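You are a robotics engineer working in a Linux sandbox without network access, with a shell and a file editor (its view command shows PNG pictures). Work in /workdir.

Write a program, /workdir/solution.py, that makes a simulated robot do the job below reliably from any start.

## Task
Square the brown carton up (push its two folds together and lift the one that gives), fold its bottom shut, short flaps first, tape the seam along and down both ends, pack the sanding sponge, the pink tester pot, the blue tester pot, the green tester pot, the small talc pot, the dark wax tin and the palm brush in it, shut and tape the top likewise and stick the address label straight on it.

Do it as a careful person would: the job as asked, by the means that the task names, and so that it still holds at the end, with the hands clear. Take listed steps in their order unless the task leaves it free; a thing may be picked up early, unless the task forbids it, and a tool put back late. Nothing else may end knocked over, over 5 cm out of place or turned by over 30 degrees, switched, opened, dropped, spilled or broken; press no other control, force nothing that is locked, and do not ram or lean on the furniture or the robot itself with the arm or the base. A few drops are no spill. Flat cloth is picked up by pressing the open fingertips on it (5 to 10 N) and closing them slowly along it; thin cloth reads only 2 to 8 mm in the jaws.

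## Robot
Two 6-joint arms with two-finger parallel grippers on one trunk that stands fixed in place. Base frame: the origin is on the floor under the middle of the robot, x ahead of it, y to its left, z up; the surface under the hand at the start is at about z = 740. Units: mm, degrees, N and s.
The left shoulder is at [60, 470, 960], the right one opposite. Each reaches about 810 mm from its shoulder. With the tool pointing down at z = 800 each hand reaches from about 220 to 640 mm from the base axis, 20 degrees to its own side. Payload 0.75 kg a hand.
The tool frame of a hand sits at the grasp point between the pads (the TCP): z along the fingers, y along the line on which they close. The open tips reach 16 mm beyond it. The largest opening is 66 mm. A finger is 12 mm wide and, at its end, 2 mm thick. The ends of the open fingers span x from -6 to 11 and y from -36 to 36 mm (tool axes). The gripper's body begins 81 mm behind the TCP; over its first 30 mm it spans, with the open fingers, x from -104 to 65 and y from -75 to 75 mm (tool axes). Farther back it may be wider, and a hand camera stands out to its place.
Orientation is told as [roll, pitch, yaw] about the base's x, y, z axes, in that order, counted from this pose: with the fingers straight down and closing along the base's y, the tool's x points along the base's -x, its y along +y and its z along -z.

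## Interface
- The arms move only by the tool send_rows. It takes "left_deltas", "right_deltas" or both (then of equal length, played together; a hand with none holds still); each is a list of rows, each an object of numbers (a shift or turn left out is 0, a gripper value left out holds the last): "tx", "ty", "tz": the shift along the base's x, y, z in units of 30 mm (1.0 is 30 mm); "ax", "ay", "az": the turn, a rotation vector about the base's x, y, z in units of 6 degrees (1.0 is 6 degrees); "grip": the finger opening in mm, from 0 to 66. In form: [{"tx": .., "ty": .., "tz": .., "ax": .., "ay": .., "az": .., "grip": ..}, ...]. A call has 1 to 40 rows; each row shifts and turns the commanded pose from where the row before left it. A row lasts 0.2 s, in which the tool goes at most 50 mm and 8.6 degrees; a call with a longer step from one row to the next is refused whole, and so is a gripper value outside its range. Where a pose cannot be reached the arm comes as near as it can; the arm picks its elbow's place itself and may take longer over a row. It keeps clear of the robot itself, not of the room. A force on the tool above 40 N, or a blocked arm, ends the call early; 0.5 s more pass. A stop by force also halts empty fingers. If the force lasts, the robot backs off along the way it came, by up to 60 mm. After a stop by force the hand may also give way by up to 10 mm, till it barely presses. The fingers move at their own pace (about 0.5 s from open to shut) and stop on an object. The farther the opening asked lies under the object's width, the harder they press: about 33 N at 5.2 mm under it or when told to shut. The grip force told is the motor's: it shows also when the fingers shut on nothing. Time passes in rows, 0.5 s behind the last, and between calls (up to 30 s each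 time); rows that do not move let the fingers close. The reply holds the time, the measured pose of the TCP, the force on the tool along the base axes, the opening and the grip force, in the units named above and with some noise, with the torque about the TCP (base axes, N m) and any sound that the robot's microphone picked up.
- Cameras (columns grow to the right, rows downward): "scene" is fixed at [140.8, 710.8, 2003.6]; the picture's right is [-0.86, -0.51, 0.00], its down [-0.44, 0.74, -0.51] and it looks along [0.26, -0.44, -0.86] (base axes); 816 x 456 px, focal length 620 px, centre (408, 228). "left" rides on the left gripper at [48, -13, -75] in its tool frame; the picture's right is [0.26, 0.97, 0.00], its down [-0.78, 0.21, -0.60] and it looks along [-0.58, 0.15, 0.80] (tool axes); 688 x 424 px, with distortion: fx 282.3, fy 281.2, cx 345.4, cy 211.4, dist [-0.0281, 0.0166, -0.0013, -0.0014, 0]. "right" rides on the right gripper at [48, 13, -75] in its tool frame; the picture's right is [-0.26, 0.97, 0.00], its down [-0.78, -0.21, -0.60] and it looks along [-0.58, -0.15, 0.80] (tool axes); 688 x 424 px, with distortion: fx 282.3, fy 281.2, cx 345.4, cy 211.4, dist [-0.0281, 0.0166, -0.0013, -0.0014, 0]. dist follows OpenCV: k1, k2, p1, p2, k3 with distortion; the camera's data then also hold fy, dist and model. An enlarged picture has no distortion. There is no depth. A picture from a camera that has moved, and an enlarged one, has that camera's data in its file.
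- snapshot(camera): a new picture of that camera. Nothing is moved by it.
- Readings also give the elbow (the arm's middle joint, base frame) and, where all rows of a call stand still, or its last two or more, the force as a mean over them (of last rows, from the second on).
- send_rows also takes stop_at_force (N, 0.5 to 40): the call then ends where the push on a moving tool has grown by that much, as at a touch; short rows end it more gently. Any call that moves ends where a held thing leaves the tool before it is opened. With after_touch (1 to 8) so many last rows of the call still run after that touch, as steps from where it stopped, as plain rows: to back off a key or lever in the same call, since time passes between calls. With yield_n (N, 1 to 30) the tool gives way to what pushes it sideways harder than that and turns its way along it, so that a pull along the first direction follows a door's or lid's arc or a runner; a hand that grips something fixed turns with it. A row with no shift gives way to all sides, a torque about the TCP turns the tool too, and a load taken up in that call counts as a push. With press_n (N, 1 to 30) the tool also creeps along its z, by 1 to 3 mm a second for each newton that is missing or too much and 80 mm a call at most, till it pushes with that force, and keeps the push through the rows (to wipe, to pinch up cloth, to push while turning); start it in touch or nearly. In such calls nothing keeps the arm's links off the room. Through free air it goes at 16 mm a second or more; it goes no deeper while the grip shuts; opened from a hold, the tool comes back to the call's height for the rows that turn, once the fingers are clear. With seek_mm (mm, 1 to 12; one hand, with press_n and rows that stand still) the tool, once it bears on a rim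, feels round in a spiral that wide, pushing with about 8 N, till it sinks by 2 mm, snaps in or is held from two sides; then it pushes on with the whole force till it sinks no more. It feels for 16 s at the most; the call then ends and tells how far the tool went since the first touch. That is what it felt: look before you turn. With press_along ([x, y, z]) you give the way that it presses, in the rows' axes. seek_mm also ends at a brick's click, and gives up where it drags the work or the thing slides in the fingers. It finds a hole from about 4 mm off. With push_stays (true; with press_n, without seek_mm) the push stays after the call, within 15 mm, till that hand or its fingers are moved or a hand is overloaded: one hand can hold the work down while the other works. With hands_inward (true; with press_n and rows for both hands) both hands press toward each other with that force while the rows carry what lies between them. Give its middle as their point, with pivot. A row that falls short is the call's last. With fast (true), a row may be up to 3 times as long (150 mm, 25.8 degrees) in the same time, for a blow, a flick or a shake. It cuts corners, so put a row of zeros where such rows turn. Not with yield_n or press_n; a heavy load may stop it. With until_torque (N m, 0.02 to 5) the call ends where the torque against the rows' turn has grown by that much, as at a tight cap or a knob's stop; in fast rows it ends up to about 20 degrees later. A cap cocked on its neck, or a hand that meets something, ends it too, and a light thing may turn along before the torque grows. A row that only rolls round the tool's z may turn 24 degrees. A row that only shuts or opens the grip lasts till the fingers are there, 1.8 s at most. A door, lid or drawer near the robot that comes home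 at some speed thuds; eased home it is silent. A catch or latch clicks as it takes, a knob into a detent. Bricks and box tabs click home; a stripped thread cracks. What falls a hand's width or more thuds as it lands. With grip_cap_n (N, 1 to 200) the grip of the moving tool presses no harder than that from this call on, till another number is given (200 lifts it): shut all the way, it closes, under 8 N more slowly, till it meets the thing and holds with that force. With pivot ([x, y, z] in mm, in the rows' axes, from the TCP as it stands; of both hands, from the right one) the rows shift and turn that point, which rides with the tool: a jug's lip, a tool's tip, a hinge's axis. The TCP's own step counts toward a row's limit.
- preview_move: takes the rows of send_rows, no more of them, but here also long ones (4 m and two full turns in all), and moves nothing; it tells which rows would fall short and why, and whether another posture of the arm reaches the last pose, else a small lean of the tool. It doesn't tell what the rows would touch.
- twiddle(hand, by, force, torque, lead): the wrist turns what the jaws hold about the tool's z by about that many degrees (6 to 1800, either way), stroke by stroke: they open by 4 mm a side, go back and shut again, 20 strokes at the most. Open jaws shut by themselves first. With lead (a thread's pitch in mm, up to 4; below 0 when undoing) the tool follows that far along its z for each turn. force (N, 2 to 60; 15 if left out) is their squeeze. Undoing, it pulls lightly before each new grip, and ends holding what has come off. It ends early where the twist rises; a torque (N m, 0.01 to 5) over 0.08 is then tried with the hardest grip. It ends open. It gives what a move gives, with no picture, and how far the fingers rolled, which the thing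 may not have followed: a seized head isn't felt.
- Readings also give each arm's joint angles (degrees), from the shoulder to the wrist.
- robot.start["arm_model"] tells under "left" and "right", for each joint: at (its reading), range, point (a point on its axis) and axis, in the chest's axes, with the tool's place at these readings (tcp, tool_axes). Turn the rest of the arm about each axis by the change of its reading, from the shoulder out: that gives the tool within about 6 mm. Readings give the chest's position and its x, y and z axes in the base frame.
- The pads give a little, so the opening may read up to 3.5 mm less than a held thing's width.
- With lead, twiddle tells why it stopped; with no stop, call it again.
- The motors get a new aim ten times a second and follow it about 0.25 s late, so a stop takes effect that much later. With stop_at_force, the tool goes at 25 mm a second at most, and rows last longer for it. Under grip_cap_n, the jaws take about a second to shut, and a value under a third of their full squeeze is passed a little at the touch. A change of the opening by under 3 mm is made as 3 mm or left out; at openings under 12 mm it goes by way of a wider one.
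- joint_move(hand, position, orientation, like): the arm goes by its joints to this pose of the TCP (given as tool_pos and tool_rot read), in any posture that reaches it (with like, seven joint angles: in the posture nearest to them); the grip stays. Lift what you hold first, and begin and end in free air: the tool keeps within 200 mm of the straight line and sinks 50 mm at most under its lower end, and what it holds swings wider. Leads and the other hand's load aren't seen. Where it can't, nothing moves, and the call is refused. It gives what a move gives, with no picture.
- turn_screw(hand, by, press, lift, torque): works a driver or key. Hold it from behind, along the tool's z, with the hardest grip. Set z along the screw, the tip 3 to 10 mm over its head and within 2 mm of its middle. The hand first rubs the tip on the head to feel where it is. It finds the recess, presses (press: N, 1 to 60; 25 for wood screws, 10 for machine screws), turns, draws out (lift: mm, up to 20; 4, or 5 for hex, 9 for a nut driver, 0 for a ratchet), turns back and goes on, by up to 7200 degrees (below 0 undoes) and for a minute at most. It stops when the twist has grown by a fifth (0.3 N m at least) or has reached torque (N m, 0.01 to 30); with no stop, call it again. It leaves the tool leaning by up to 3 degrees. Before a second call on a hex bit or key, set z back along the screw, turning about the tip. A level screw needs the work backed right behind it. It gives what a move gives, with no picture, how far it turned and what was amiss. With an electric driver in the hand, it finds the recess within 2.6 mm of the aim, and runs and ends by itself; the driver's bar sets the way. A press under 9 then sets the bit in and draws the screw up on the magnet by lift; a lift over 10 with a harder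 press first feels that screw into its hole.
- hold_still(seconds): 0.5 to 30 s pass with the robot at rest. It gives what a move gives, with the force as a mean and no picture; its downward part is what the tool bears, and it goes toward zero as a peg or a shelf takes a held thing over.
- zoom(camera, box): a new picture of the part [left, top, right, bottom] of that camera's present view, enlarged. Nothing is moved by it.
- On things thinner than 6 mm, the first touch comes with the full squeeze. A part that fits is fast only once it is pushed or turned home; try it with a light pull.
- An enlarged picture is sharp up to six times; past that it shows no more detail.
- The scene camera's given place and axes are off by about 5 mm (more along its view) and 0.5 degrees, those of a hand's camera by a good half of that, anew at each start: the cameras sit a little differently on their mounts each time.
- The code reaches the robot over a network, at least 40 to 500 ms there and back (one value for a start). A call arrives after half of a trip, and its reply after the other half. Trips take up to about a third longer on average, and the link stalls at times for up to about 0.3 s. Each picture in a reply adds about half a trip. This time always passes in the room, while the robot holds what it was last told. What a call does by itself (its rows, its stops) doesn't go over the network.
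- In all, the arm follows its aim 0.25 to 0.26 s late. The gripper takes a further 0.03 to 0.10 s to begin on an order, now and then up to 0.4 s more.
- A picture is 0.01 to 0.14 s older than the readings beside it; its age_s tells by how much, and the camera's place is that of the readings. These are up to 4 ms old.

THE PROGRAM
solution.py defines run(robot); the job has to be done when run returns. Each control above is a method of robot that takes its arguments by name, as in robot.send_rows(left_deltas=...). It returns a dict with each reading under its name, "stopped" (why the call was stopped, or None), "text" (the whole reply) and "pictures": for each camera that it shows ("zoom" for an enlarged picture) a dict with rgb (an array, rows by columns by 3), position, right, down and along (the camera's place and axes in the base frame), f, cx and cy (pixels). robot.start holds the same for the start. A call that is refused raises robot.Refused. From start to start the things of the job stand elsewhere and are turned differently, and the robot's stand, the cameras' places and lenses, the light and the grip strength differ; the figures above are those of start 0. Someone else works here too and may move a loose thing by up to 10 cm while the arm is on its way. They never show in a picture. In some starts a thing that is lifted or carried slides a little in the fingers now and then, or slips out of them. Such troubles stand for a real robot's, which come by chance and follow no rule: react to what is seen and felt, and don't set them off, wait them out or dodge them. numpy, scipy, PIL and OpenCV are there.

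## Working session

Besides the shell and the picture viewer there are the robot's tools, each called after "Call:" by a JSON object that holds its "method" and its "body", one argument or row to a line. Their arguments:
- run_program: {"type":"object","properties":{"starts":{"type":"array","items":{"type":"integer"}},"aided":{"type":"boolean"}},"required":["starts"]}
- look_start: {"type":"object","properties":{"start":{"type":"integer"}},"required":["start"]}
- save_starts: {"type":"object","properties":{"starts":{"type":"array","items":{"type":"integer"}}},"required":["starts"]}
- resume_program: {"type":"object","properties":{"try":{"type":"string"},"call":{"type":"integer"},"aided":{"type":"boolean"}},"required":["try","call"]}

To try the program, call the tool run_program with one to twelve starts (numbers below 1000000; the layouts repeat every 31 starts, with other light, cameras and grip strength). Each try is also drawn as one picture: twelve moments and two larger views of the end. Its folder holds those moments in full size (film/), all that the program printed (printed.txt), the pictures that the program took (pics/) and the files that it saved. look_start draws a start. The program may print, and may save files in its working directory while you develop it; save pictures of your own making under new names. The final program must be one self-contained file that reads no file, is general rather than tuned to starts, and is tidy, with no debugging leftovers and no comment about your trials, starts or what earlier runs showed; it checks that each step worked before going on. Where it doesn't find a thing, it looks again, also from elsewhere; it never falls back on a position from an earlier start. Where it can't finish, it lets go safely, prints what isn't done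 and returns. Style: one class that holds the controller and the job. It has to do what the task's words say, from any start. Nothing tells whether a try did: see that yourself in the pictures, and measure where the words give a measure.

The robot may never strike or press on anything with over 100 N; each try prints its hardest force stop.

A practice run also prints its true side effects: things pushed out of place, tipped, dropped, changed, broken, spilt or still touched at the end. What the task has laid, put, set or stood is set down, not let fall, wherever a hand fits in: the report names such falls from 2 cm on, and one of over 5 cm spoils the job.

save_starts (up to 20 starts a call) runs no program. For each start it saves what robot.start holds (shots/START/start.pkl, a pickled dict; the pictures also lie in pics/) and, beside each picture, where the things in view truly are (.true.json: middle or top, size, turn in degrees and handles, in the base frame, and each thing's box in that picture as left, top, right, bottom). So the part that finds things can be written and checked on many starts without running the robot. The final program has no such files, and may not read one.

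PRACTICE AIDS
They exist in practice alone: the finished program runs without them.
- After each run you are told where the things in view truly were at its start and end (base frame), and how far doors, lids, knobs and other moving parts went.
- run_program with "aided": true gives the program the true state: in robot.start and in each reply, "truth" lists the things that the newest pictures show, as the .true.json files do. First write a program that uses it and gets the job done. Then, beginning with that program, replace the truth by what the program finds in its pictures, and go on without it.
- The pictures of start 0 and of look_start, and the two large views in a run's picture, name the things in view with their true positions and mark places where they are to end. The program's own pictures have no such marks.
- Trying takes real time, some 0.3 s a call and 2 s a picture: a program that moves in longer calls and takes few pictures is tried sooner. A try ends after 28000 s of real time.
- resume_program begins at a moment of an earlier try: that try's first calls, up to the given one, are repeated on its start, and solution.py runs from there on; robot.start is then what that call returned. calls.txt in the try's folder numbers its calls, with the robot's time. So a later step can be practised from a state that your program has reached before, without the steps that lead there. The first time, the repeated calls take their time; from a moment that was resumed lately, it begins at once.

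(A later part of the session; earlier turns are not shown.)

```bash
cd /workdir; ls; wc -l src/*.py dev/*.py; cat src/a_geometry.py src/b_poses.py
```

```text
dev
pics
runs
shots
solution.py
src
start0
tmp
   181 src/a_geometry.py
   145 src/b_poses.py
   224 src/c_vision.py
   147 src/d_find.py
   207 src/m_motion.py
   195 src/n_look.py
    58 src/o_plan.py
   248 src/p_fold.py
   137 src/q_tape.py
    31 src/r_turn.py
   162 src/s_pack.py
    68 src/t_label.py
    45 src/u_job.py
     1 dev/L.py
    31 dev/V.py
   111 dev/aid.py
    74 dev/aid_old.py
    26 dev/an1.py
    32 dev/an2.py
    13 dev/cal1.py
    56 dev/cal2.py
     9 dev/e.py
    28 dev/e1.py
    39 dev/fake.py
    13 dev/gun.py
    39 dev/kin.py
    29 dev/lay.py
    62 dev/lib0.py
   167 dev/lib1.py
    10 dev/mk.py
    21 dev/mont.py
    85 dev/ops.py
    14 dev/ortho.py
    51 dev/sq.py
  2759 total
"""Squares up a flat carton, tapes its bottom, packs it, tapes its top and labels it.

Units are mm, degrees and N, in the base frame. A hand's pose is (fingertip position, axes).
The carton's frame lies in its middle: u along the seam, v across it, w from bottom to top.
"""
from collections import namedtuple
from contextlib import suppress
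from functools import partial
from itertools import permutations, product

import cv2
import numpy as np
from scipy.spatial.transform import Rotation

EX, EY, EZ = np.eye(3)
HANDS = ("left", "right")
SIDE = {"left": -1.0, "right": 1.0}
OTHER = {"left": "right", "right": "left"}
DOWN = np.diag([-1.0, 1.0, -1.0])
TABLE = 740.0

# The arms: sizes, joint ranges, and how the soft joints sag, stick and give (degrees, N m/rad).
SHOULDER = {"left": np.array([60.0, 470.0, 960.0]), "right": np.array([60.0, -470.0, 960.0])}
UPPER_ARM, FOREARM, HAND, TIP, CRANK = 305.9, 300.0, 216.0, 16.0, 11.25
LOWEST = np.array([-175.0, -104.0, 20.0, -175.0, -105.0, -175.0])
HIGHEST = np.array([175.0, 70.0, 178.0, 175.0, 126.0, 175.0])
SAG = np.array([0.0, -0.9, -0.55, 0.0, 0.13, 0.05])
PLAY = np.array([0.11, 0.66, 0.44, 0.2, 0.24, 0.26])
STIFFNESS = np.array([80.0, 235.0, 280.0, 60.0, 200.0, 40.0])


def cos_sin(degrees):
    return np.cos(np.radians(degrees)), np.sin(np.radians(degrees))


def norm(vector):
    return float(np.linalg.norm(vector))


def unit(vector):
    return np.asarray(vector, float) / norm(vector)


def wrap(degrees, period=360.0):
    return (degrees + period / 2) % period - period / 2


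def turn(vector):
    """The rotation with this rotation vector (degrees)."""
    return cv2.Rodrigues(np.radians(np.asarray(vector, float)))[0]


def turn_vector(rotation):
    return np.degrees(Rotation.from_matrix(rotation).as_rotvec())


def about_y(degrees):
    c, s = cos_sin(degrees)
    return np.array([[c, 0, s], [0, 1, 0], [-s, 0, c]])


def about_z(degrees):
    c, s = cos_sin(degrees)
    return np.array([[c, -s, 0], [s, c, 0], [0, 0, 1]])


def heading(degrees):
    return np.array([*cos_sin(degrees), 0.0])


def bearing(vector):
    return float(np.degrees(np.arctan2(vector[1], vector[0])))


def at_height(point, z):
    return np.array([point[0], point[1], z], float)


def axes(z, x):
    """Axes whose z is given and whose x is as near to the given one as can be."""
    z = unit(z)
    x = unit(x - z * (x @ z))
    return np.column_stack([x, np.cross(z, x), z])


def leaning(toward, degrees):
    """Fingers that point down and, by so many degrees, toward a level direction."""
    c, s = cos_sin(degrees)
    return -EZ * c + toward * s


def shifted(pose, by):
    return (pose[0] + by, *pose[1:])


def shifted_way(way, by):
    return {hand: shifted(pose, by) for hand, pose in way.items()}


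def backed(pose, distance):
    return shifted(pose, -pose[1][:, 2] * distance)


def chain(hand, q):
    """Fingertip, tool axes, elbow, wrist and the six joint axes at the angles q."""
    s = SIDE[hand]
    base = about_z(s * q[0])
    elbow = SHOULDER[hand] + base @ about_y(q[1] + CRANK)[:, 2] * UPPER_ARM
    forearm = base @ about_y(q[1] + q[2])
    wrist = elbow + forearm[:, 2] * FOREARM
    rolled = forearm @ about_z(s * q[3])
    tool = rolled @ about_y(q[4]) @ about_z(s * q[5])
    joints = np.array([s * EZ, base[:, 1], base[:, 1], s * forearm[:, 2], rolled[:, 1], s * tool[:, 2]])
    return wrist + tool[:, 2] * HAND, tool, elbow, wrist, joints


def forward(hand, q):
    return chain(hand, q)[:2]


def joint_torques(hand, q, force, point=None):
    """What the joints bear (N m) when the tool pushes with this force at its tip or at a point."""
    tip, _, elbow, wrist, joints = chain(hand, q)
    levers = (tip if point is None else point) - np.array([SHOULDER[hand]] * 2 + [elbow] + [wrist] * 3)
    return np.sum(joints * np.cross(levers, force), axis=1) / 1000


def postures(hand, pose):
    """The two sets of joint angles for a pose; out of reach, those of the stretched arm."""
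    s = SIDE[hand]
    wrist = pose[0] - pose[1][:, 2] * HAND - SHOULDER[hand]
    swivel = bearing(wrist)
    bend = np.arccos(np.clip((wrist @ wrist - UPPER_ARM**2 - FOREARM**2) / (2 * UPPER_ARM * FOREARM), -1, 0.995))
    lift = np.arctan2(norm(wrist[:2]), wrist[2]) - np.arctan2(FOREARM * np.sin(bend), UPPER_ARM + FOREARM * np.cos(bend))
    lift, bend = np.degrees(lift), np.degrees(bend)
    rest = (about_z(swivel) @ about_y(lift + bend)).T @ pose[1]
    pitch = np.degrees(np.arccos(np.clip(rest[2, 2], -1, 1)))
    roll, spin = bearing(rest[:, 2]), bearing([-rest[2, 0], rest[2, 1]])
    arm = [s * swivel, lift - CRANK, bend + CRANK]
    return [np.array(arm + [s * roll, pitch, s * spin]),
            np.array(arm + [wrap(s * roll + 180), -pitch, wrap(s * spin + 180)])]


def inverse(hand, pose, near):
    """The joint angles for a pose that lie nearest to the given ones."""
    both = postures(hand, pose)
    for q in both:
        q[[3, 5]] = near[[3, 5]] + wrap(q[[3, 5]] - near[[3, 5]])
    return min(both, key=lambda q: np.abs(q - near).sum())


def margin(q):
    """Degrees to the nearest end of a joint's range."""
    return float(np.minimum(q - LOWEST, HIGHEST - q).min())


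def reach(hand, pose):
    return max(margin(q) for q in postures(hand, pose))


def between(a, b, share):
    """The pose (with its force) part of the way from a to b."""
    return (a[0] + (b[0] - a[0]) * share, turn(turn_vector(b[1] @ a[1].T) * share) @ a[1], a[2] + (b[2] - a[2]) * share)


def margin_along(hand, q, poses):
    """The least margin on the straight way through poses, begun at the angles q."""
    least = margin(q)
    for a, b in zip(poses, poses[1:]):
        for share in (0.25, 0.5, 0.75, 1.0):
            q = inverse(hand, between((*a[:2], 0.0), (*b[:2], 0.0), share), q)
            least = min(least, margin(q))
    return least


def row_between(a, b):
    """The row that takes the command from one fingertip pose to another."""
    shift = ((b[0] - b[1][:, 2] * TIP) - (a[0] - a[1][:, 2] * TIP)) / 30
    spin = turn_vector(b[1] @ a[1].T) / 6
    return np.concatenate([shift, spin])



# The carton: half its length and width, its flaps, and the height of its rim bottom up and upright.
HALF_LENGTH, HALF_WIDTH, HALF_HEIGHT, FLAP = 120.0, 85.0, 55.5, 85.0
LYING, INVERTED, UPRIGHT = TABLE, 936.5, 854.5
CORNER = np.array([HALF_LENGTH + 3, HALF_WIDTH + 3])

# Balls that cover a hand (x, y, z from the fingertip, radius), and the robot's deck as a block.
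HAND_BALLS = np.array([(0, -33, -6, 6), (0, 33, -6, 6), (0, -38, -40, 13), (0, 38, -40, 13), (0, -40, -75, 20), (0, 40, -75, 20),
                       (0, -55, -112, 22), (0, 55, -112, 22), (0, 0, -115, 28), (52, 0, -100, 24), (-72, 0, -138, 32),
                       (0, 0, -165, 45), (0, 0, -216, 45)], float)
DECK = (np.array([-135.0, 0.0, 593.0]), np.eye(3), np.array([300.0, 800.0, 300.0]))


def arm_balls(hand, q, carried=()):
    """Centres and radii of balls that cover forearm, hand and what it carries."""
    tip, tool, elbow, wrist, _ = chain(hand, q)
    balls = np.vstack([HAND_BALLS, *carried])
    forearm = [wrist + (elbow - wrist) * share for share in (0.2, 0.4, 0.6, 0.8, 1.0)]
    return np.vstack([tip + balls[:, :3] @ tool.T, forearm]), np.concatenate([balls[:, 3], [40.0] * 5])


def block_distance(points, block):
    centre, frame, half = block
    beyond = np.abs((points - centre) @ frame) - half
    return np.linalg.norm(np.maximum(beyond, 0), axis=1) + np.minimum(beyond.max(axis=1), 0)


def level_axes(yaw):
    return heading(yaw), heading(yaw + 90)


def tilted(along, across, lean_along, lean_across, camera):
    """Axes of a hand whose jaws close across, with its body leant along and across by so many degrees."""
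    upright = axes(leaning(-along, lean_along), camera * along)
    return turn(np.cross(EZ, across) * lean_across) @ upright


def reaching(hand, tip, lean):
    """Axes of a hand whose body leans toward its shoulder, with its camera toward the robot."""
    return axes(leaning(unit(at_height(tip - SHOULDER[hand], 0)), lean), -EX)


def stand_grip(centre, yaw, tipped, tilt=32.0, splay=0.0, back=0.0, depth=36.0):
    """Both hands on the short flaps that face the robot, the lying carton being tipped up so far."""
    u, v = level_axes(yaw)
    body = turn(-u * tipped)
    fingers = leaning(v, 90 - tilt)
    poses = {}
    for hand in HANDS:
        flap = about_z(SIDE[hand] * splay)
        tip = SIDE[hand] * 122 * u - 52 * v + 5 * EZ + flap @ (-(FLAP - depth) * v - fingers * back)
        poses[hand] = (centre + body @ tip, body @ flap @ axes(fingers, -EZ))
    return poses


def short_flap_grip(rim, yaw, hand, fold, lean, radius=50.0):
    """A hand that holds the short flap on its side from above, folded inward so far."""
    u, v = level_axes(yaw)
    flap = turn(-v * SIDE[hand] * fold)
    hinge = rim + SIDE[hand] * HALF_LENGTH * u - 3.5 * EZ
    return hinge + flap @ (EZ * radius + SIDE[hand] * 2 * u), flap @ axes(leaning(-v, lean), -v)


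def on_flap(hinge, inward, fold, radius, off=5.0):
    """The point so far off the outer face of a flap."""
    c, s = cos_sin(fold)
    return hinge + inward * (radius * s - off * c) + EZ * (radius * c + off * s)


def flap_force(inward, fold, radius):
    """The push that folds a long flap so far."""
    c, s = cos_sin(fold)
    return (inward * c - EZ * s) * (100 + 7.5 * fold) / radius


def by_finger(point, frame, outward, opening=66.0):
    """The pose at which the fingertip that lies toward outward is at the point."""
    across = frame[:, 1] * np.sign(frame[:, 1] @ outward)
    return point - across * opening / 2, frame


def corner_pinch(middle, turned, roll, tilt, force=0.0, off=0.0):
    """Both hands with two opposite corners between their open fingers, on a line through the middle that is turned so far."""
    line = heading(turned)
    poses = {}
    for hand in HANDS:
        inward = -SIDE[hand] * line
        frame = turn(np.cross(EZ, inward) * tilt) @ turn(line * roll) @ axes(inward, EZ)
        poses[hand] = (middle - inward * (norm(CORNER) - 22 + off), frame, inward * force)
    return poses


def gun_axes(travel, lean):
    """The tape gun on its roller, with its handle leant so far toward where it travels."""
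    c, s = cos_sin(lean)
    return np.column_stack([-EZ * c - travel * s, -travel * c + EZ * s, np.cross(EZ, travel)])


# The tape gun's frame lies in its roller: x away from the handle, y toward the roll, z up as it lies.
GUN_HOLD = (np.array([-176.0, 33.0, -28.0]), axes(np.array([np.sin(0.7), 0, -np.cos(0.7)]), EX))
GUN_WEIGHT = (4.0, np.array([-120.0, 50.0, 0.0]))
GUN_BALLS = np.array([(0, 0, 0, 28), (-50, 25, 0, 35), (-107, 60, 0, 62), (-220, 33, 0, 18), (-285, 33, 0, 18)], float)
GUN_ROLL, GUN_HANDLE = np.array([-107.5, 60.0, 0.0]), np.array([-230.4, 32.0, -4.0])
ROLLER, ROLLER_HEIGHT = 12.5, 771.0


def gun_balls(hold):
    """Balls that cover the gun, as seen from the fingertips that hold it."""
    return np.column_stack([(GUN_BALLS[:, :3] - hold[0]) @ hold[1], GUN_BALLS[:, 3]])


def viewing(hand, eye, target, side):
    """The pose at which a hand's camera, on the given side of the hand, sees the target above the fingers."""
    sight = np.array([-0.30, -0.07 * SIDE[hand], 1.0])
    frame = axes(target - eye, side) @ axes(sight, EX).T
    return eye - frame @ np.array([48.0, 13.0 * SIDE[hand], -75.0 - TIP]), frame


# The goods: width and height, and how each goes in. The tall ones stay in the middle, clear of the short flaps' arcs.
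# place and entry are (u, v); camera is the hand camera's bearing from u; the hand leans toward it and tilts toward the middle.
Good = namedtuple("Good", "width height hue strength banded place entry camera lean tilt")
GOODS = {"sanding sponge": Good(50.0, 25.0, None, 0, True, (87, -34), (66, -32), 90, 12, 27),
         "pink tester pot": Good(44.0, 44.0, 22, 0.2, True, (20, -55), (20, -38), 180, 15, 20),
         "blue tester pot": Good(44.0, 44.0, -127, 0.2, True, (20, 55), (20, 38), 180, 15, 20),
         "green tester pot": Good(44.0, 44.0, 111, 0.11, True, (20, 0), (-26, 0), 180, 12, 0),
         "small talc pot": Good(52.0, 44.0, -14, 0.09, True, (-21, -30), (-30, -30), 180, 6, 12),
         "dark wax tin": Good(54.0, 26.0, 45, 0.3, True, (85, 50), (80, 44), 0, -29, 24),
         "palm brush": Good(38.0, 43.0, 59, 0.35, False, (-19, 31), (-32, 31), 180, 6, 12)}
FLOOR, BITE, SPONGE_OFFSET = 747.0, 19.0, 24.0
LABEL_HALF, LABEL_HEIGHT = 57.0, 815.0


def label_grip(nip, yaw, pitch, slant):
    """The right hand with one finger over and one under a label that points along yaw and so far down; it comes in at a slant."""
    return nip, axes(leaning(heading(yaw), 90 - pitch), heading(yaw - 90)) @ about_y(slant)


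def upright_block(middle, yaw, half_length, half_width, top):
    return at_height(middle, TABLE), about_z(yaw), np.array([half_length, half_width, top - TABLE])


def block_round(solids, frame):
    corners = np.vstack(solids) @ frame
    return frame @ (corners.min(axis=0) + corners.max(axis=0)) / 2, frame, np.ptp(corners, axis=0) / 2
```

```bash
cd /workdir; cat src/m_motion.py src/n_look.py
```

```text
class Mishap(Exception):
    """A step did not come off."""


class CartonPacker:
    """Controller and job."""

    def __init__(self, robot):
        self.robot = robot
        self.reading = robot.start
        self.errors = {"scene": np.zeros(6), "left": np.zeros(12), "right": np.zeros(12)}
        self.way = {hand: np.zeros(6) for hand in HANDS}
        self.load = {hand: None for hand in HANDS}
        self.lever = {hand: np.zeros(3) for hand in HANDS}
        self.carried = {hand: [] for hand in HANDS}
        self.blocks = {"deck": DECK, "goods": upright_block(500 * EX, 0, 600, 900, 800), "back": upright_block(900 * EX, 0, 380, 900, 1030)}
        self.goal, self.force, self.aim, self.sounds = {}, {}, {}, []
        self.carton = self.gun = self.label = self.leaflet = self.bench = self.gun_rest = self.set_down = None
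        self.goods, self.gun_hold = {}, GUN_HOLD
        for hand in HANDS:
            self.adopt(hand)
        self.overview = self.shot_in(robot.start, "scene")

    # ---- Readings and motion ----

    def read_angles(self, hand, reply):
        reading = reply if hand + "_tool_pos" in reply else self.reading
        tool = Rotation.from_euler("xyz", reading[hand + "_tool_rot"], degrees=True).as_matrix() @ DOWN
        tip = np.array(reading[hand + "_tool_pos"]) + tool[:, 2] * TIP
        told = np.delete(np.array(reading[hand + "_joint angles"], float), 2)
        exact = inverse(hand, (tip, tool), told)
        return exact if np.abs(exact - told).max() < 0.3 else told

    def angles(self, hand):
        return self.read_angles(hand, self.reading) + self.errors[hand][6:]

    def pose(self, hand):
        return forward(hand, self.angles(hand))

    def planned(self, hand):
        return forward(hand, self.goal[hand])

    def gap(self, hand):
        return self.reading[hand + "_finger_gap"]

    def command(self, hand):
        """The pose to ask for so that the soft arm comes to rest at its goal, pushing as wanted."""
        q = self.goal[hand]
        tip, tool = forward(hand, q)
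        torque = joint_torques(hand, q, self.force[hand], tip + tool @ self.lever[hand])
        if self.load[hand] is not None:
            weight, place = self.load[hand]
            torque += joint_torques(hand, q, EZ * weight, tip + tool @ place)
        return forward(hand, q - self.errors[hand][6:] + SAG + PLAY * self.way[hand] + np.degrees(torque / STIFFNESS))

    def adopt(self, hand):
        """Takes the place where the arm stands as its goal."""
        self.goal[hand], self.force[hand] = self.angles(hand), np.zeros(3)
        self.aim[hand] = self.command(hand)

    def send(self, rows, grips=None, **options):
        """Plays rows (six numbers each) for one hand or both; tells whether they ran through."""
        count = len(next(iter(rows.values())))
        for first in range(0, count, 40):
            deltas = {}
            for hand, own in rows.items():
                part = [dict(zip(("tx", "ty", "tz", "ax", "ay", "az"), map(float, row))) for row in own[first:first + 40]]
                if grips and hand in grips and first == 0:
                    part[0]["grip"] = float(grips[hand])
                deltas[hand + "_deltas"] = part
            self.reading = self.robot.send_rows(**deltas, **options)
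            for line in self.reading["text"].splitlines():
                if line.startswith("heard:"):
                    self.sounds += line[6:].replace(",", " ").split()
            if self.reading["stopped"]:
                for hand in rows:
                    self.adopt(hand)
                return False
        return True

    def follow(self, steps, grips=None, rest=0, **options):
        """Leads the arms through steps, each {hand: (joint angles, force)}; tells whether they got there without a touch."""
        for _ in range(4):
            if self.send(self.rows_for(steps, rest), grips, **options):
                return True
            if "stop_at_force" in options:
                return False
            if "left the tool" not in self.reading["stopped"]:
                break
            steps = steps[np.argmin([sum(np.abs(q - self.goal[hand]).sum() for hand, (q, _) in step.items()) for step in steps]):]
        raise Mishap(self.reading["stopped"])

    def rows_for(self, steps, rest):
        hands = [hand for hand in HANDS if hand in steps[0]]
        rows = {hand: [] for hand in hands}
        for step in steps:
            new = {}
            for hand in hands:
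                q, self.force[hand] = step[hand]
                self.way[hand] = np.clip(self.way[hand] + (q - self.goal[hand]) / 0.3, -1, 1)
                self.goal[hand] = q
                aim = self.command(hand)
                new[hand], self.aim[hand] = row_between(self.aim[hand], aim), aim
            parts = int(max(max(norm(row[:3]) / 1.6, norm(row[3:]) / 1.4) for row in new.values())) + 1
            for hand in hands:
                rows[hand] += [new[hand] / parts] * parts
        return {hand: own + [np.zeros(6)] * rest for hand, own in rows.items()}

    def move(self, *ways, step=25.0, grips=None, rest=0, **options):
        """Moves in straight lines through ways, each {hand: (tip, axes[, force to push with])}."""
        hands = [hand for hand in HANDS if any(hand in way for way in ways)]
        here = {hand: (*self.planned(hand), self.force[hand]) for hand in hands}
        q = {hand: self.goal[hand] for hand in hands}
        steps = []
        for way in ways:
            there = {hand: (*way[hand], np.zeros(3))[:3] if hand in way else here[hand] for hand in hands}
            count = max(max(norm(there[hand][0] - here[hand][0]) / step, norm(there[hand][2] - here[hand][2]) / 4,
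                            norm(turn_vector(there[hand][1] @ here[hand][1].T)) / min(7.0, 2 + step / 5)) for hand in hands)
            count = int(count) + 1
            for k in range(1, count + 1):
                steps.append({})
                for hand in hands:
                    pose = between(here[hand], there[hand], k / count)
                    q[hand] = inverse(hand, pose, q[hand])
                    steps[-1][hand] = (q[hand], pose[2])
            here = there
        return self.follow(steps, grips, rest, **options)

    def shift(self, step=25.0, **by):
        return self.move({hand: shifted(self.planned(hand), vector) for hand, vector in by.items()}, step=step)

    def settle(self, *hands, tries=2, within=2.0):
        """Takes out what free arms still miss their goals by."""
        for _ in range(tries):
            rows = {hand: row_between(self.pose(hand), self.planned(hand)) for hand in hands}
            rows = {hand: row for hand, row in rows.items()
                    if norm(self.pose(hand)[0] - self.planned(hand)[0]) > within or norm(row[3:]) * 6 > 1.0}
            if not rows:
                return
            parts = int(max(max(norm(row[:3]), norm(row[3:])) for row in rows.values())) + 1
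            self.send({hand: [row / parts] * parts for hand, row in rows.items()})

    def grip(self, cap=200, **openings):
        self.send({hand: [np.zeros(6)] * 3 for hand in openings}, openings, grip_cap_n=cap)

    def touch(self, hand, direction, depth, force=7.0):
        """Feels its way along a direction; tells whether it met something."""
        return not self.move({hand: shifted(self.planned(hand), direction * depth)}, step=4, stop_at_force=force)

    def glide(self, *targets, grips=None):
        """Takes the arms straight through their joints' space to each of these sets of angles."""
        here, steps = {hand: self.goal[hand] for hand in targets[0]}, []
        for there in targets:
            count = int(max(np.abs(there[hand] - here[hand]).max() for hand in there) / 7.5) + 1
            steps += [{hand: (here[hand] + (there[hand] - here[hand]) * k / count, np.zeros(3)) for hand in there}
                      for k in range(1, count + 1)]
            here = there
        return self.follow(steps, grips, rest=1)

    def clearances(self, angles):
        """How far the arms, at these angles, keep from each other and from each of the things around."""
        balls = {hand: arm_balls(hand, angles.get(hand, self.goal[hand]), self.carried[hand]) for hand in HANDS}
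        (left, left_radii), (right, right_radii) = balls.values()
        centres, radii = (np.concatenate([balls[hand][k] for hand in angles]) for k in (0, 1))
        return {"arm": (np.linalg.norm(left[:, None] - right, axis=2) - left_radii[:, None] - right_radii).min(),
                **{name: (block_distance(centres, block) - radii).min() for name, block in self.blocks.items()}}

    def clearance(self, angles, *unheeded):
        return min(distance for name, distance in self.clearances(angles).items() if name not in unheeded)

    def ease(self, hand, poses, posture=0, unheeded=("goods",)):
        """How well an arm takes these poses: the least of its joints' margins and its clearance."""
        q = postures(hand, poses[0])[posture]
        least = np.inf
        for pose in poses:
            q = inverse(hand, pose, q)
            least = min(least, margin(q) + 10, 1.5 * (q[2] - 32), self.clearance({hand: q}, *unheeded))
        return least

    def swing(self, poses, grips=None, posture=0):
        """Takes the hands through free air to poses, by a detour if need be."""
        start = {hand: self.goal[hand] for hand in poses}
        end = {hand: postures(hand, pose)[posture] for hand, pose in poses.items()}

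        def aside(angles, lift, pull):
            moved = {}
            for hand, q in angles.items():
                tip, tool = forward(hand, q)
                home = unit(at_height(SHOULDER[hand] + 200 * EX - tip, 0) + EY * SIDE[OTHER[hand]])
                moved[hand] = np.clip(inverse(hand, (tip + lift * EZ + pull * home, tool), q), LOWEST + 2, HIGHEST - 2)
            return moved

        def distances(angles):
            return np.array(list(self.clearances(angles).values()))

        def room(route):
            return min((distances({hand: a[hand] + (b[hand] - a[hand]) * share for hand in a}) - wanted).min()
                       for a, b in zip([start] + route, route) for share in np.linspace(0.1, 1, 10))

        wanted = np.minimum(20.0, np.minimum(distances(start), distances(end)) - 3)
        routes = [[end]] + [[aside(start, lift, pull), aside(end, lift, pull), end]
                            for lift, pull in ((50, 0), (50, 70), (110, 40), (20, 150), (110, 140), (180, 100), (180, 220))]
        route = next((route for route in routes if room(route) >= 0), None) or max(routes, key=room)
        self.dev_route(room(route), route, start, wanted)
        self.glide(*route, grips=grips)

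    # ---- Looking ----

    def shoot(self, camera, middle=None, half=330.0):
        """A picture by a hand's camera or the scene camera, the latter enlarged to the part around a middle."""
        if middle is None:
            reply = self.robot.snapshot(camera=camera)
        else:
            whole = self.overview.view
            size = np.array(whole.rgb.shape[1::-1])
            part = size * min(2 * half * whole.f / norm(middle - whole.eye) / size[1], 1)
            corner = np.clip(project(whole, middle) - part / 2, 0, size - part)
            reply = self.robot.zoom(camera=camera, box=[int(k) for k in (*corner, *(corner + part))])
        return self.shot_in(reply, camera)

    def shot_in(self, reply, camera):
        view = view_of(reply["pictures"]["zoom" if "zoom" in reply["pictures"] else camera])
        if camera == "scene":
            return Shot(camera, view, None)
        angles = self.read_angles(camera, reply)
        return Shot(camera, blot_fingers(view, *forward(camera, angles), self.gap(camera)), angles)

    def view(self, camera, *part):
        return corrected(self.shoot(camera, *part), self.errors[camera])

    def park(self, *hands):
        self.swing({hand: (np.array([280.0, -SIDE[hand] * 620, 1090.0]), axes(leaning(EX, 15), -EX)) for hand in hands}, dict.fromkeys(hands, 66))

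    def viewpoints(self, hand, target, count, near=0, far=260, border=None, sides=(135, 180, 225)):
        """Poses, on a hand's side of a border, from which its camera sees the target: one that leaves the scene camera its view, and others unlike it."""
        eyes = [np.array([x, -SIDE[hand] * y, z]) for x in (270, 340, 410) for y in range(-50, 701, 60) for z in (1030, 1120)]
        poses, angles, aside, ray = [], [], [], unit(self.overview.view.eye - target)
        for pose in (viewing(hand, eye, target, heading(side)) for eye in eyes if near <= norm((eye - target)[:2]) < far for side in sides):
            q = postures(hand, pose)[0]
            centres, radii = arm_balls(hand, q)
            apart = border is None or (SIDE[hand] * (border - centres[:, 1]) - radii).min() > 10
            if q[4] > 30 and apart and self.ease(hand, [pose], 0, ("goods",) if border is None else ("goods", "arm")) > 30:
                poses.append(pose)
                angles.append(q)
                aside.append(np.linalg.norm(np.cross(centres - target, ray), axis=1).min())
        if not poses:
            return []
        angles = np.array(angles)
        chosen, weighted = [np.argmax(np.minimum(aside, 200) - np.abs(angles[:, 3:6:2]).sum(axis=1))], angles * [2, 2, 1, 1, 1, 0.5]
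        while len(chosen) < count:
            chosen.append(np.argmax(np.linalg.norm(weighted[:, None] - weighted[chosen], axis=2).min(axis=1)))
        order = min(permutations(chosen), key=lambda order: np.abs(np.diff([self.goal[hand], *angles[list(order)]], axis=0)).max(axis=1).sum())
        return [poses[k] for k in order]

    def tour(self, **viewpoints):
        """Pictures by the hands' cameras from their viewpoints."""
        shots = []
        for k in range(max(map(len, viewpoints.values()))):
            poses = {hand: own[k] for hand, own in viewpoints.items() if k < len(own)}
            self.swing(poses, dict.fromkeys(poses, 66))
            shots += [self.shoot(hand) for hand in poses]
        return shots

    def views_of(self, shots):
        return [corrected(shot, self.errors[shot.camera]) for shot in shots]

    def expect(self, carton=None, **changes):
        """Notes how the carton stands now."""
        self.carton = (carton or self.carton)._replace(**changes)
        self.blocks["carton"] = block_round(solids_of(self.carton), about_z(self.carton.yaw))

    def find_carton(self, *otherwise, hands=HANDS):
        """Measures the carton, which is as expected or else differs from that in one of the given ways."""
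        guesses = [self.carton] + [self.carton._replace(**changes) for changes in otherwise]
        for count, radius, turns in ((1, 120, (-12, 0, 12)), (2, 240, range(-45, 46, 15)), (3, 240, range(-75, 91, 15))):
            rim = self.carton.rim
            shots = self.tour(**{hand: self.viewpoints(hand, rim, count, 220, 380, rim[1] if len(hands) > 1 else None) for hand in hands})
            views = self.views_of(shots + [self.shoot("scene", rim, radius + 170)])
            carton, share = max((fit_carton(views, seek_carton(views, guess, radius, turns)) for guess in guesses), key=lambda pair: pair[1])
            self.dev_carton('find', views, guesses, carton, share)
            if share > 0.3:
                return self.expect(carton)
        raise Mishap("the carton is not to be seen")

    def approach(self, way, opening):
        """Brings the hands to way(rim, yaw) beside the carton, and anew if that is moved meanwhile; gives its rim and yaw."""
        for _ in range(3):
            poses = way(*self.carton[:2])
            self.swing(poses, dict.fromkeys(poses, opening))
            views = [self.view(hand) for hand in poses]
            seen, share = fit_carton(views, seek_carton(views, self.carton, 120))
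            self.dev_carton('approach', views, [self.carton], seen, share)
            if norm(seen.rim - self.carton.rim) < 15 or fit_carton(views, self.carton)[1] > share + 0.02:
                return self.carton[:2]
            self.expect(seen)
            self.find_carton()
        raise Mishap("the carton does not stay in its place")

    def search(self, what, spot, least, hand, middle, views=()):
        """What spot(views) finds with a high enough score, looking from more and more places."""
        for count in (0, 3, 5) if views else (2, 3, 5):
            if count:
                views = [*views, *self.views_of(self.tour(**{hand: self.viewpoints(hand, middle, count, 0, 200 + 30 * count)})), self.view("scene", middle)]
            found = spot(views)
            self.dev_found(what, found)
            if found.score > least:
                return found
        raise Mishap(f"the {what} is not to be seen")

    # ---- Finding the things ----

    def look_round(self):
        """Pictures of the flat carton by both hands, and of what lies to either side of it."""
        middle, round_about = self.carton.rim, range(0, 360, 45)
        beside, among = middle + [60, -370, 50], middle + [0, 360, 0]
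        self.park("right")
        shots = self.tour(left=self.viewpoints("left", middle, 6, 0, 300, middle[1] - 140, round_about),
                          right=self.viewpoints("right", beside, 4, 0, 220, middle[1] - 140))
        self.swing({"left": self.viewpoints("left", among, 1, 0, 260, middle[1] + 200)[0]})
        shots += self.tour(left=self.viewpoints("left", among, 4, 0, 260, middle[1] + 140),
                           right=self.viewpoints("right", middle, 6, 0, 300, middle[1] + 140, round_about))
        self.park(*HANDS)
        return shots + [self.shoot("scene", middle, 480)]

    def calibrate(self, shots):
        """Finds the errors of joints and cameras from pictures of the flat carton; tells whether they agree."""
        carton = seek_carton(self.views_of(shots), self.carton, 120, (-10, -5, 0, 5, 10))

        def errors(values):
            return dict(zip(("scene", *HANDS), np.split(values[3:], [6, 18])))

        def lying(values):
            return carton._replace(rim=at_height(values, LYING), yaw=values[2])

        def stage(values):
            solids = solids_of(lying(values))
            return [Sight(corrected(shot, errors(values)[shot.camera]), solids, brownness) for shot in shots]

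        arm = [2.0] * 3 + [0.3] * 3 + [1.0, 0.6, 0.7, 3.0, 2.0, 2.0]
        values, shares = fit(stage, [*carton.rim[:2], carton.yaw] + [0] * 30, [15, 15, 3] + [5] * 3 + [0.5] * 3 + arm * 2,
                             (60, 50, 40, 30, 20, 12, 6, 3, 3))
        self.dev_calibration(shots, values, shares)
        self.expect(lying(values))
        if any(sum(share > 0.2 for shot, share in zip(shots, shares) if shot.camera == hand) < 4 for hand in HANDS):
            return False
        for hand in HANDS:
            self.goal[hand] = self.goal[hand] + errors(values)[hand][6:] - self.errors[hand][6:]
        self.errors = errors(values)
        return True

    def find_gun(self, middle, views=()):
        self.note_gun(self.search("tape gun", lambda views: spot_gun(views, middle, 260), 0.5, "right", middle, views))

    def note_gun(self, gun):
        self.gun = gun
        self.blocks["roll"] = upright_block(gun.place + about_z(gun.yaw) @ GUN_ROLL, gun.yaw, 50, 50, 797)
        self.blocks["gun"] = upright_block(gun.place + about_z(gun.yaw) @ [-135, 15, 0], gun.yaw, 160, 28, 790)

    def find_label(self, middle, views=()):
        self.label = self.search("label", lambda views: spot_label(views, middle, 170), 0.25, "right", middle, views)
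        self.blocks["feeder"] = upright_block(self.label.place + 25 * heading(self.label.yaw), self.label.yaw, 65, 60, LABEL_HEIGHT)

    def may_hold_goods(self, points):
        """Tells of points whether they lie in this job's part of the bench and beside the carton."""
        beside = block_distance(at_height((0, 0), self.blocks["carton"][0][2]) + points.reshape(-1, 3) * [1, 1, 0], self.blocks["carton"]) > 0
        return beside.reshape(points.shape[:-1]) & np.all((points[..., :2] > self.bench[0]) & (points[..., :2] < self.bench[1]), axis=-1)

    def find_good(self, name, views=(), anywhere=False):
        """Looks for one of the goods near its last place and then all over the bench."""
        least = 0.85 if GOODS[name].hue is None else 0.5 if GOODS[name].banded else 0.4

        def spot(views):
            near = None if anywhere else spot_good(name, views, self.goods[name].place, 160, self.may_hold_goods)
            return near if near and near.score > least else spot_good(name, views, np.mean(self.bench, axis=0), 380, self.may_hold_goods)

        middle = at_height(self.bench[1] - [190, 230], TABLE) if anywhere else self.goods[name].place
        self.goods[name] = self.search(name, spot, least, "left", middle, views)

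    def survey(self):
        """Finds the carton, the gun, the label, the leaflet behind them and the goods."""
        views = self.views_of([self.shot_in(self.robot.start, camera) for camera in self.errors])
        self.expect(self.carton or seek_carton(views, Carton(np.array([390.0, 0.0, LYING]), -90.0, 2.0, np.zeros(4)), 200, range(-30, 41, 10)))
        self.dev_log('rough', self.carton)
        shots = self.look_round()
        if not self.calibrate(shots):
            raise Mishap("the flat carton is not to be seen")
        views = self.views_of(shots)
        self.find_gun(self.carton.rim + 290 * heading(self.carton.yaw), views)
        roll = self.blocks["roll"][0]
        above = [view for view in views if norm((view.eye - roll - [30, -150, 0])[:2]) < 270]
        self.find_label(roll + [30, -150, 75], above)
        among = roll + [-50, 640, 0]
        self.leaflet = self.search("leaflet", lambda views: spot_leaflet(views, roll + [140, 540, 0], 100), 0.25, "left", among, views)
        foot, slope = self.leaflet.place, about_z(self.leaflet.yaw) @ about_y(27)
        self.bench = np.array([[roll[0] - 248, roll[1] + 50], [foot[0] + 25, roll[1] + 820]])
        self.blocks["leaflet"] = (foot + slope @ [100, 290, 150], slope, np.array([100, 500, 150.0]))
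        self.blocks["sill"] = upright_block(roll + 427 * EX, 0, 200, 1200, 815)
        self.blocks["back"] = upright_block(roll + 517 * EX, 0, 200, 1200, 2000)
        for name in GOODS:
            self.find_good(name, views, anywhere=True)
```

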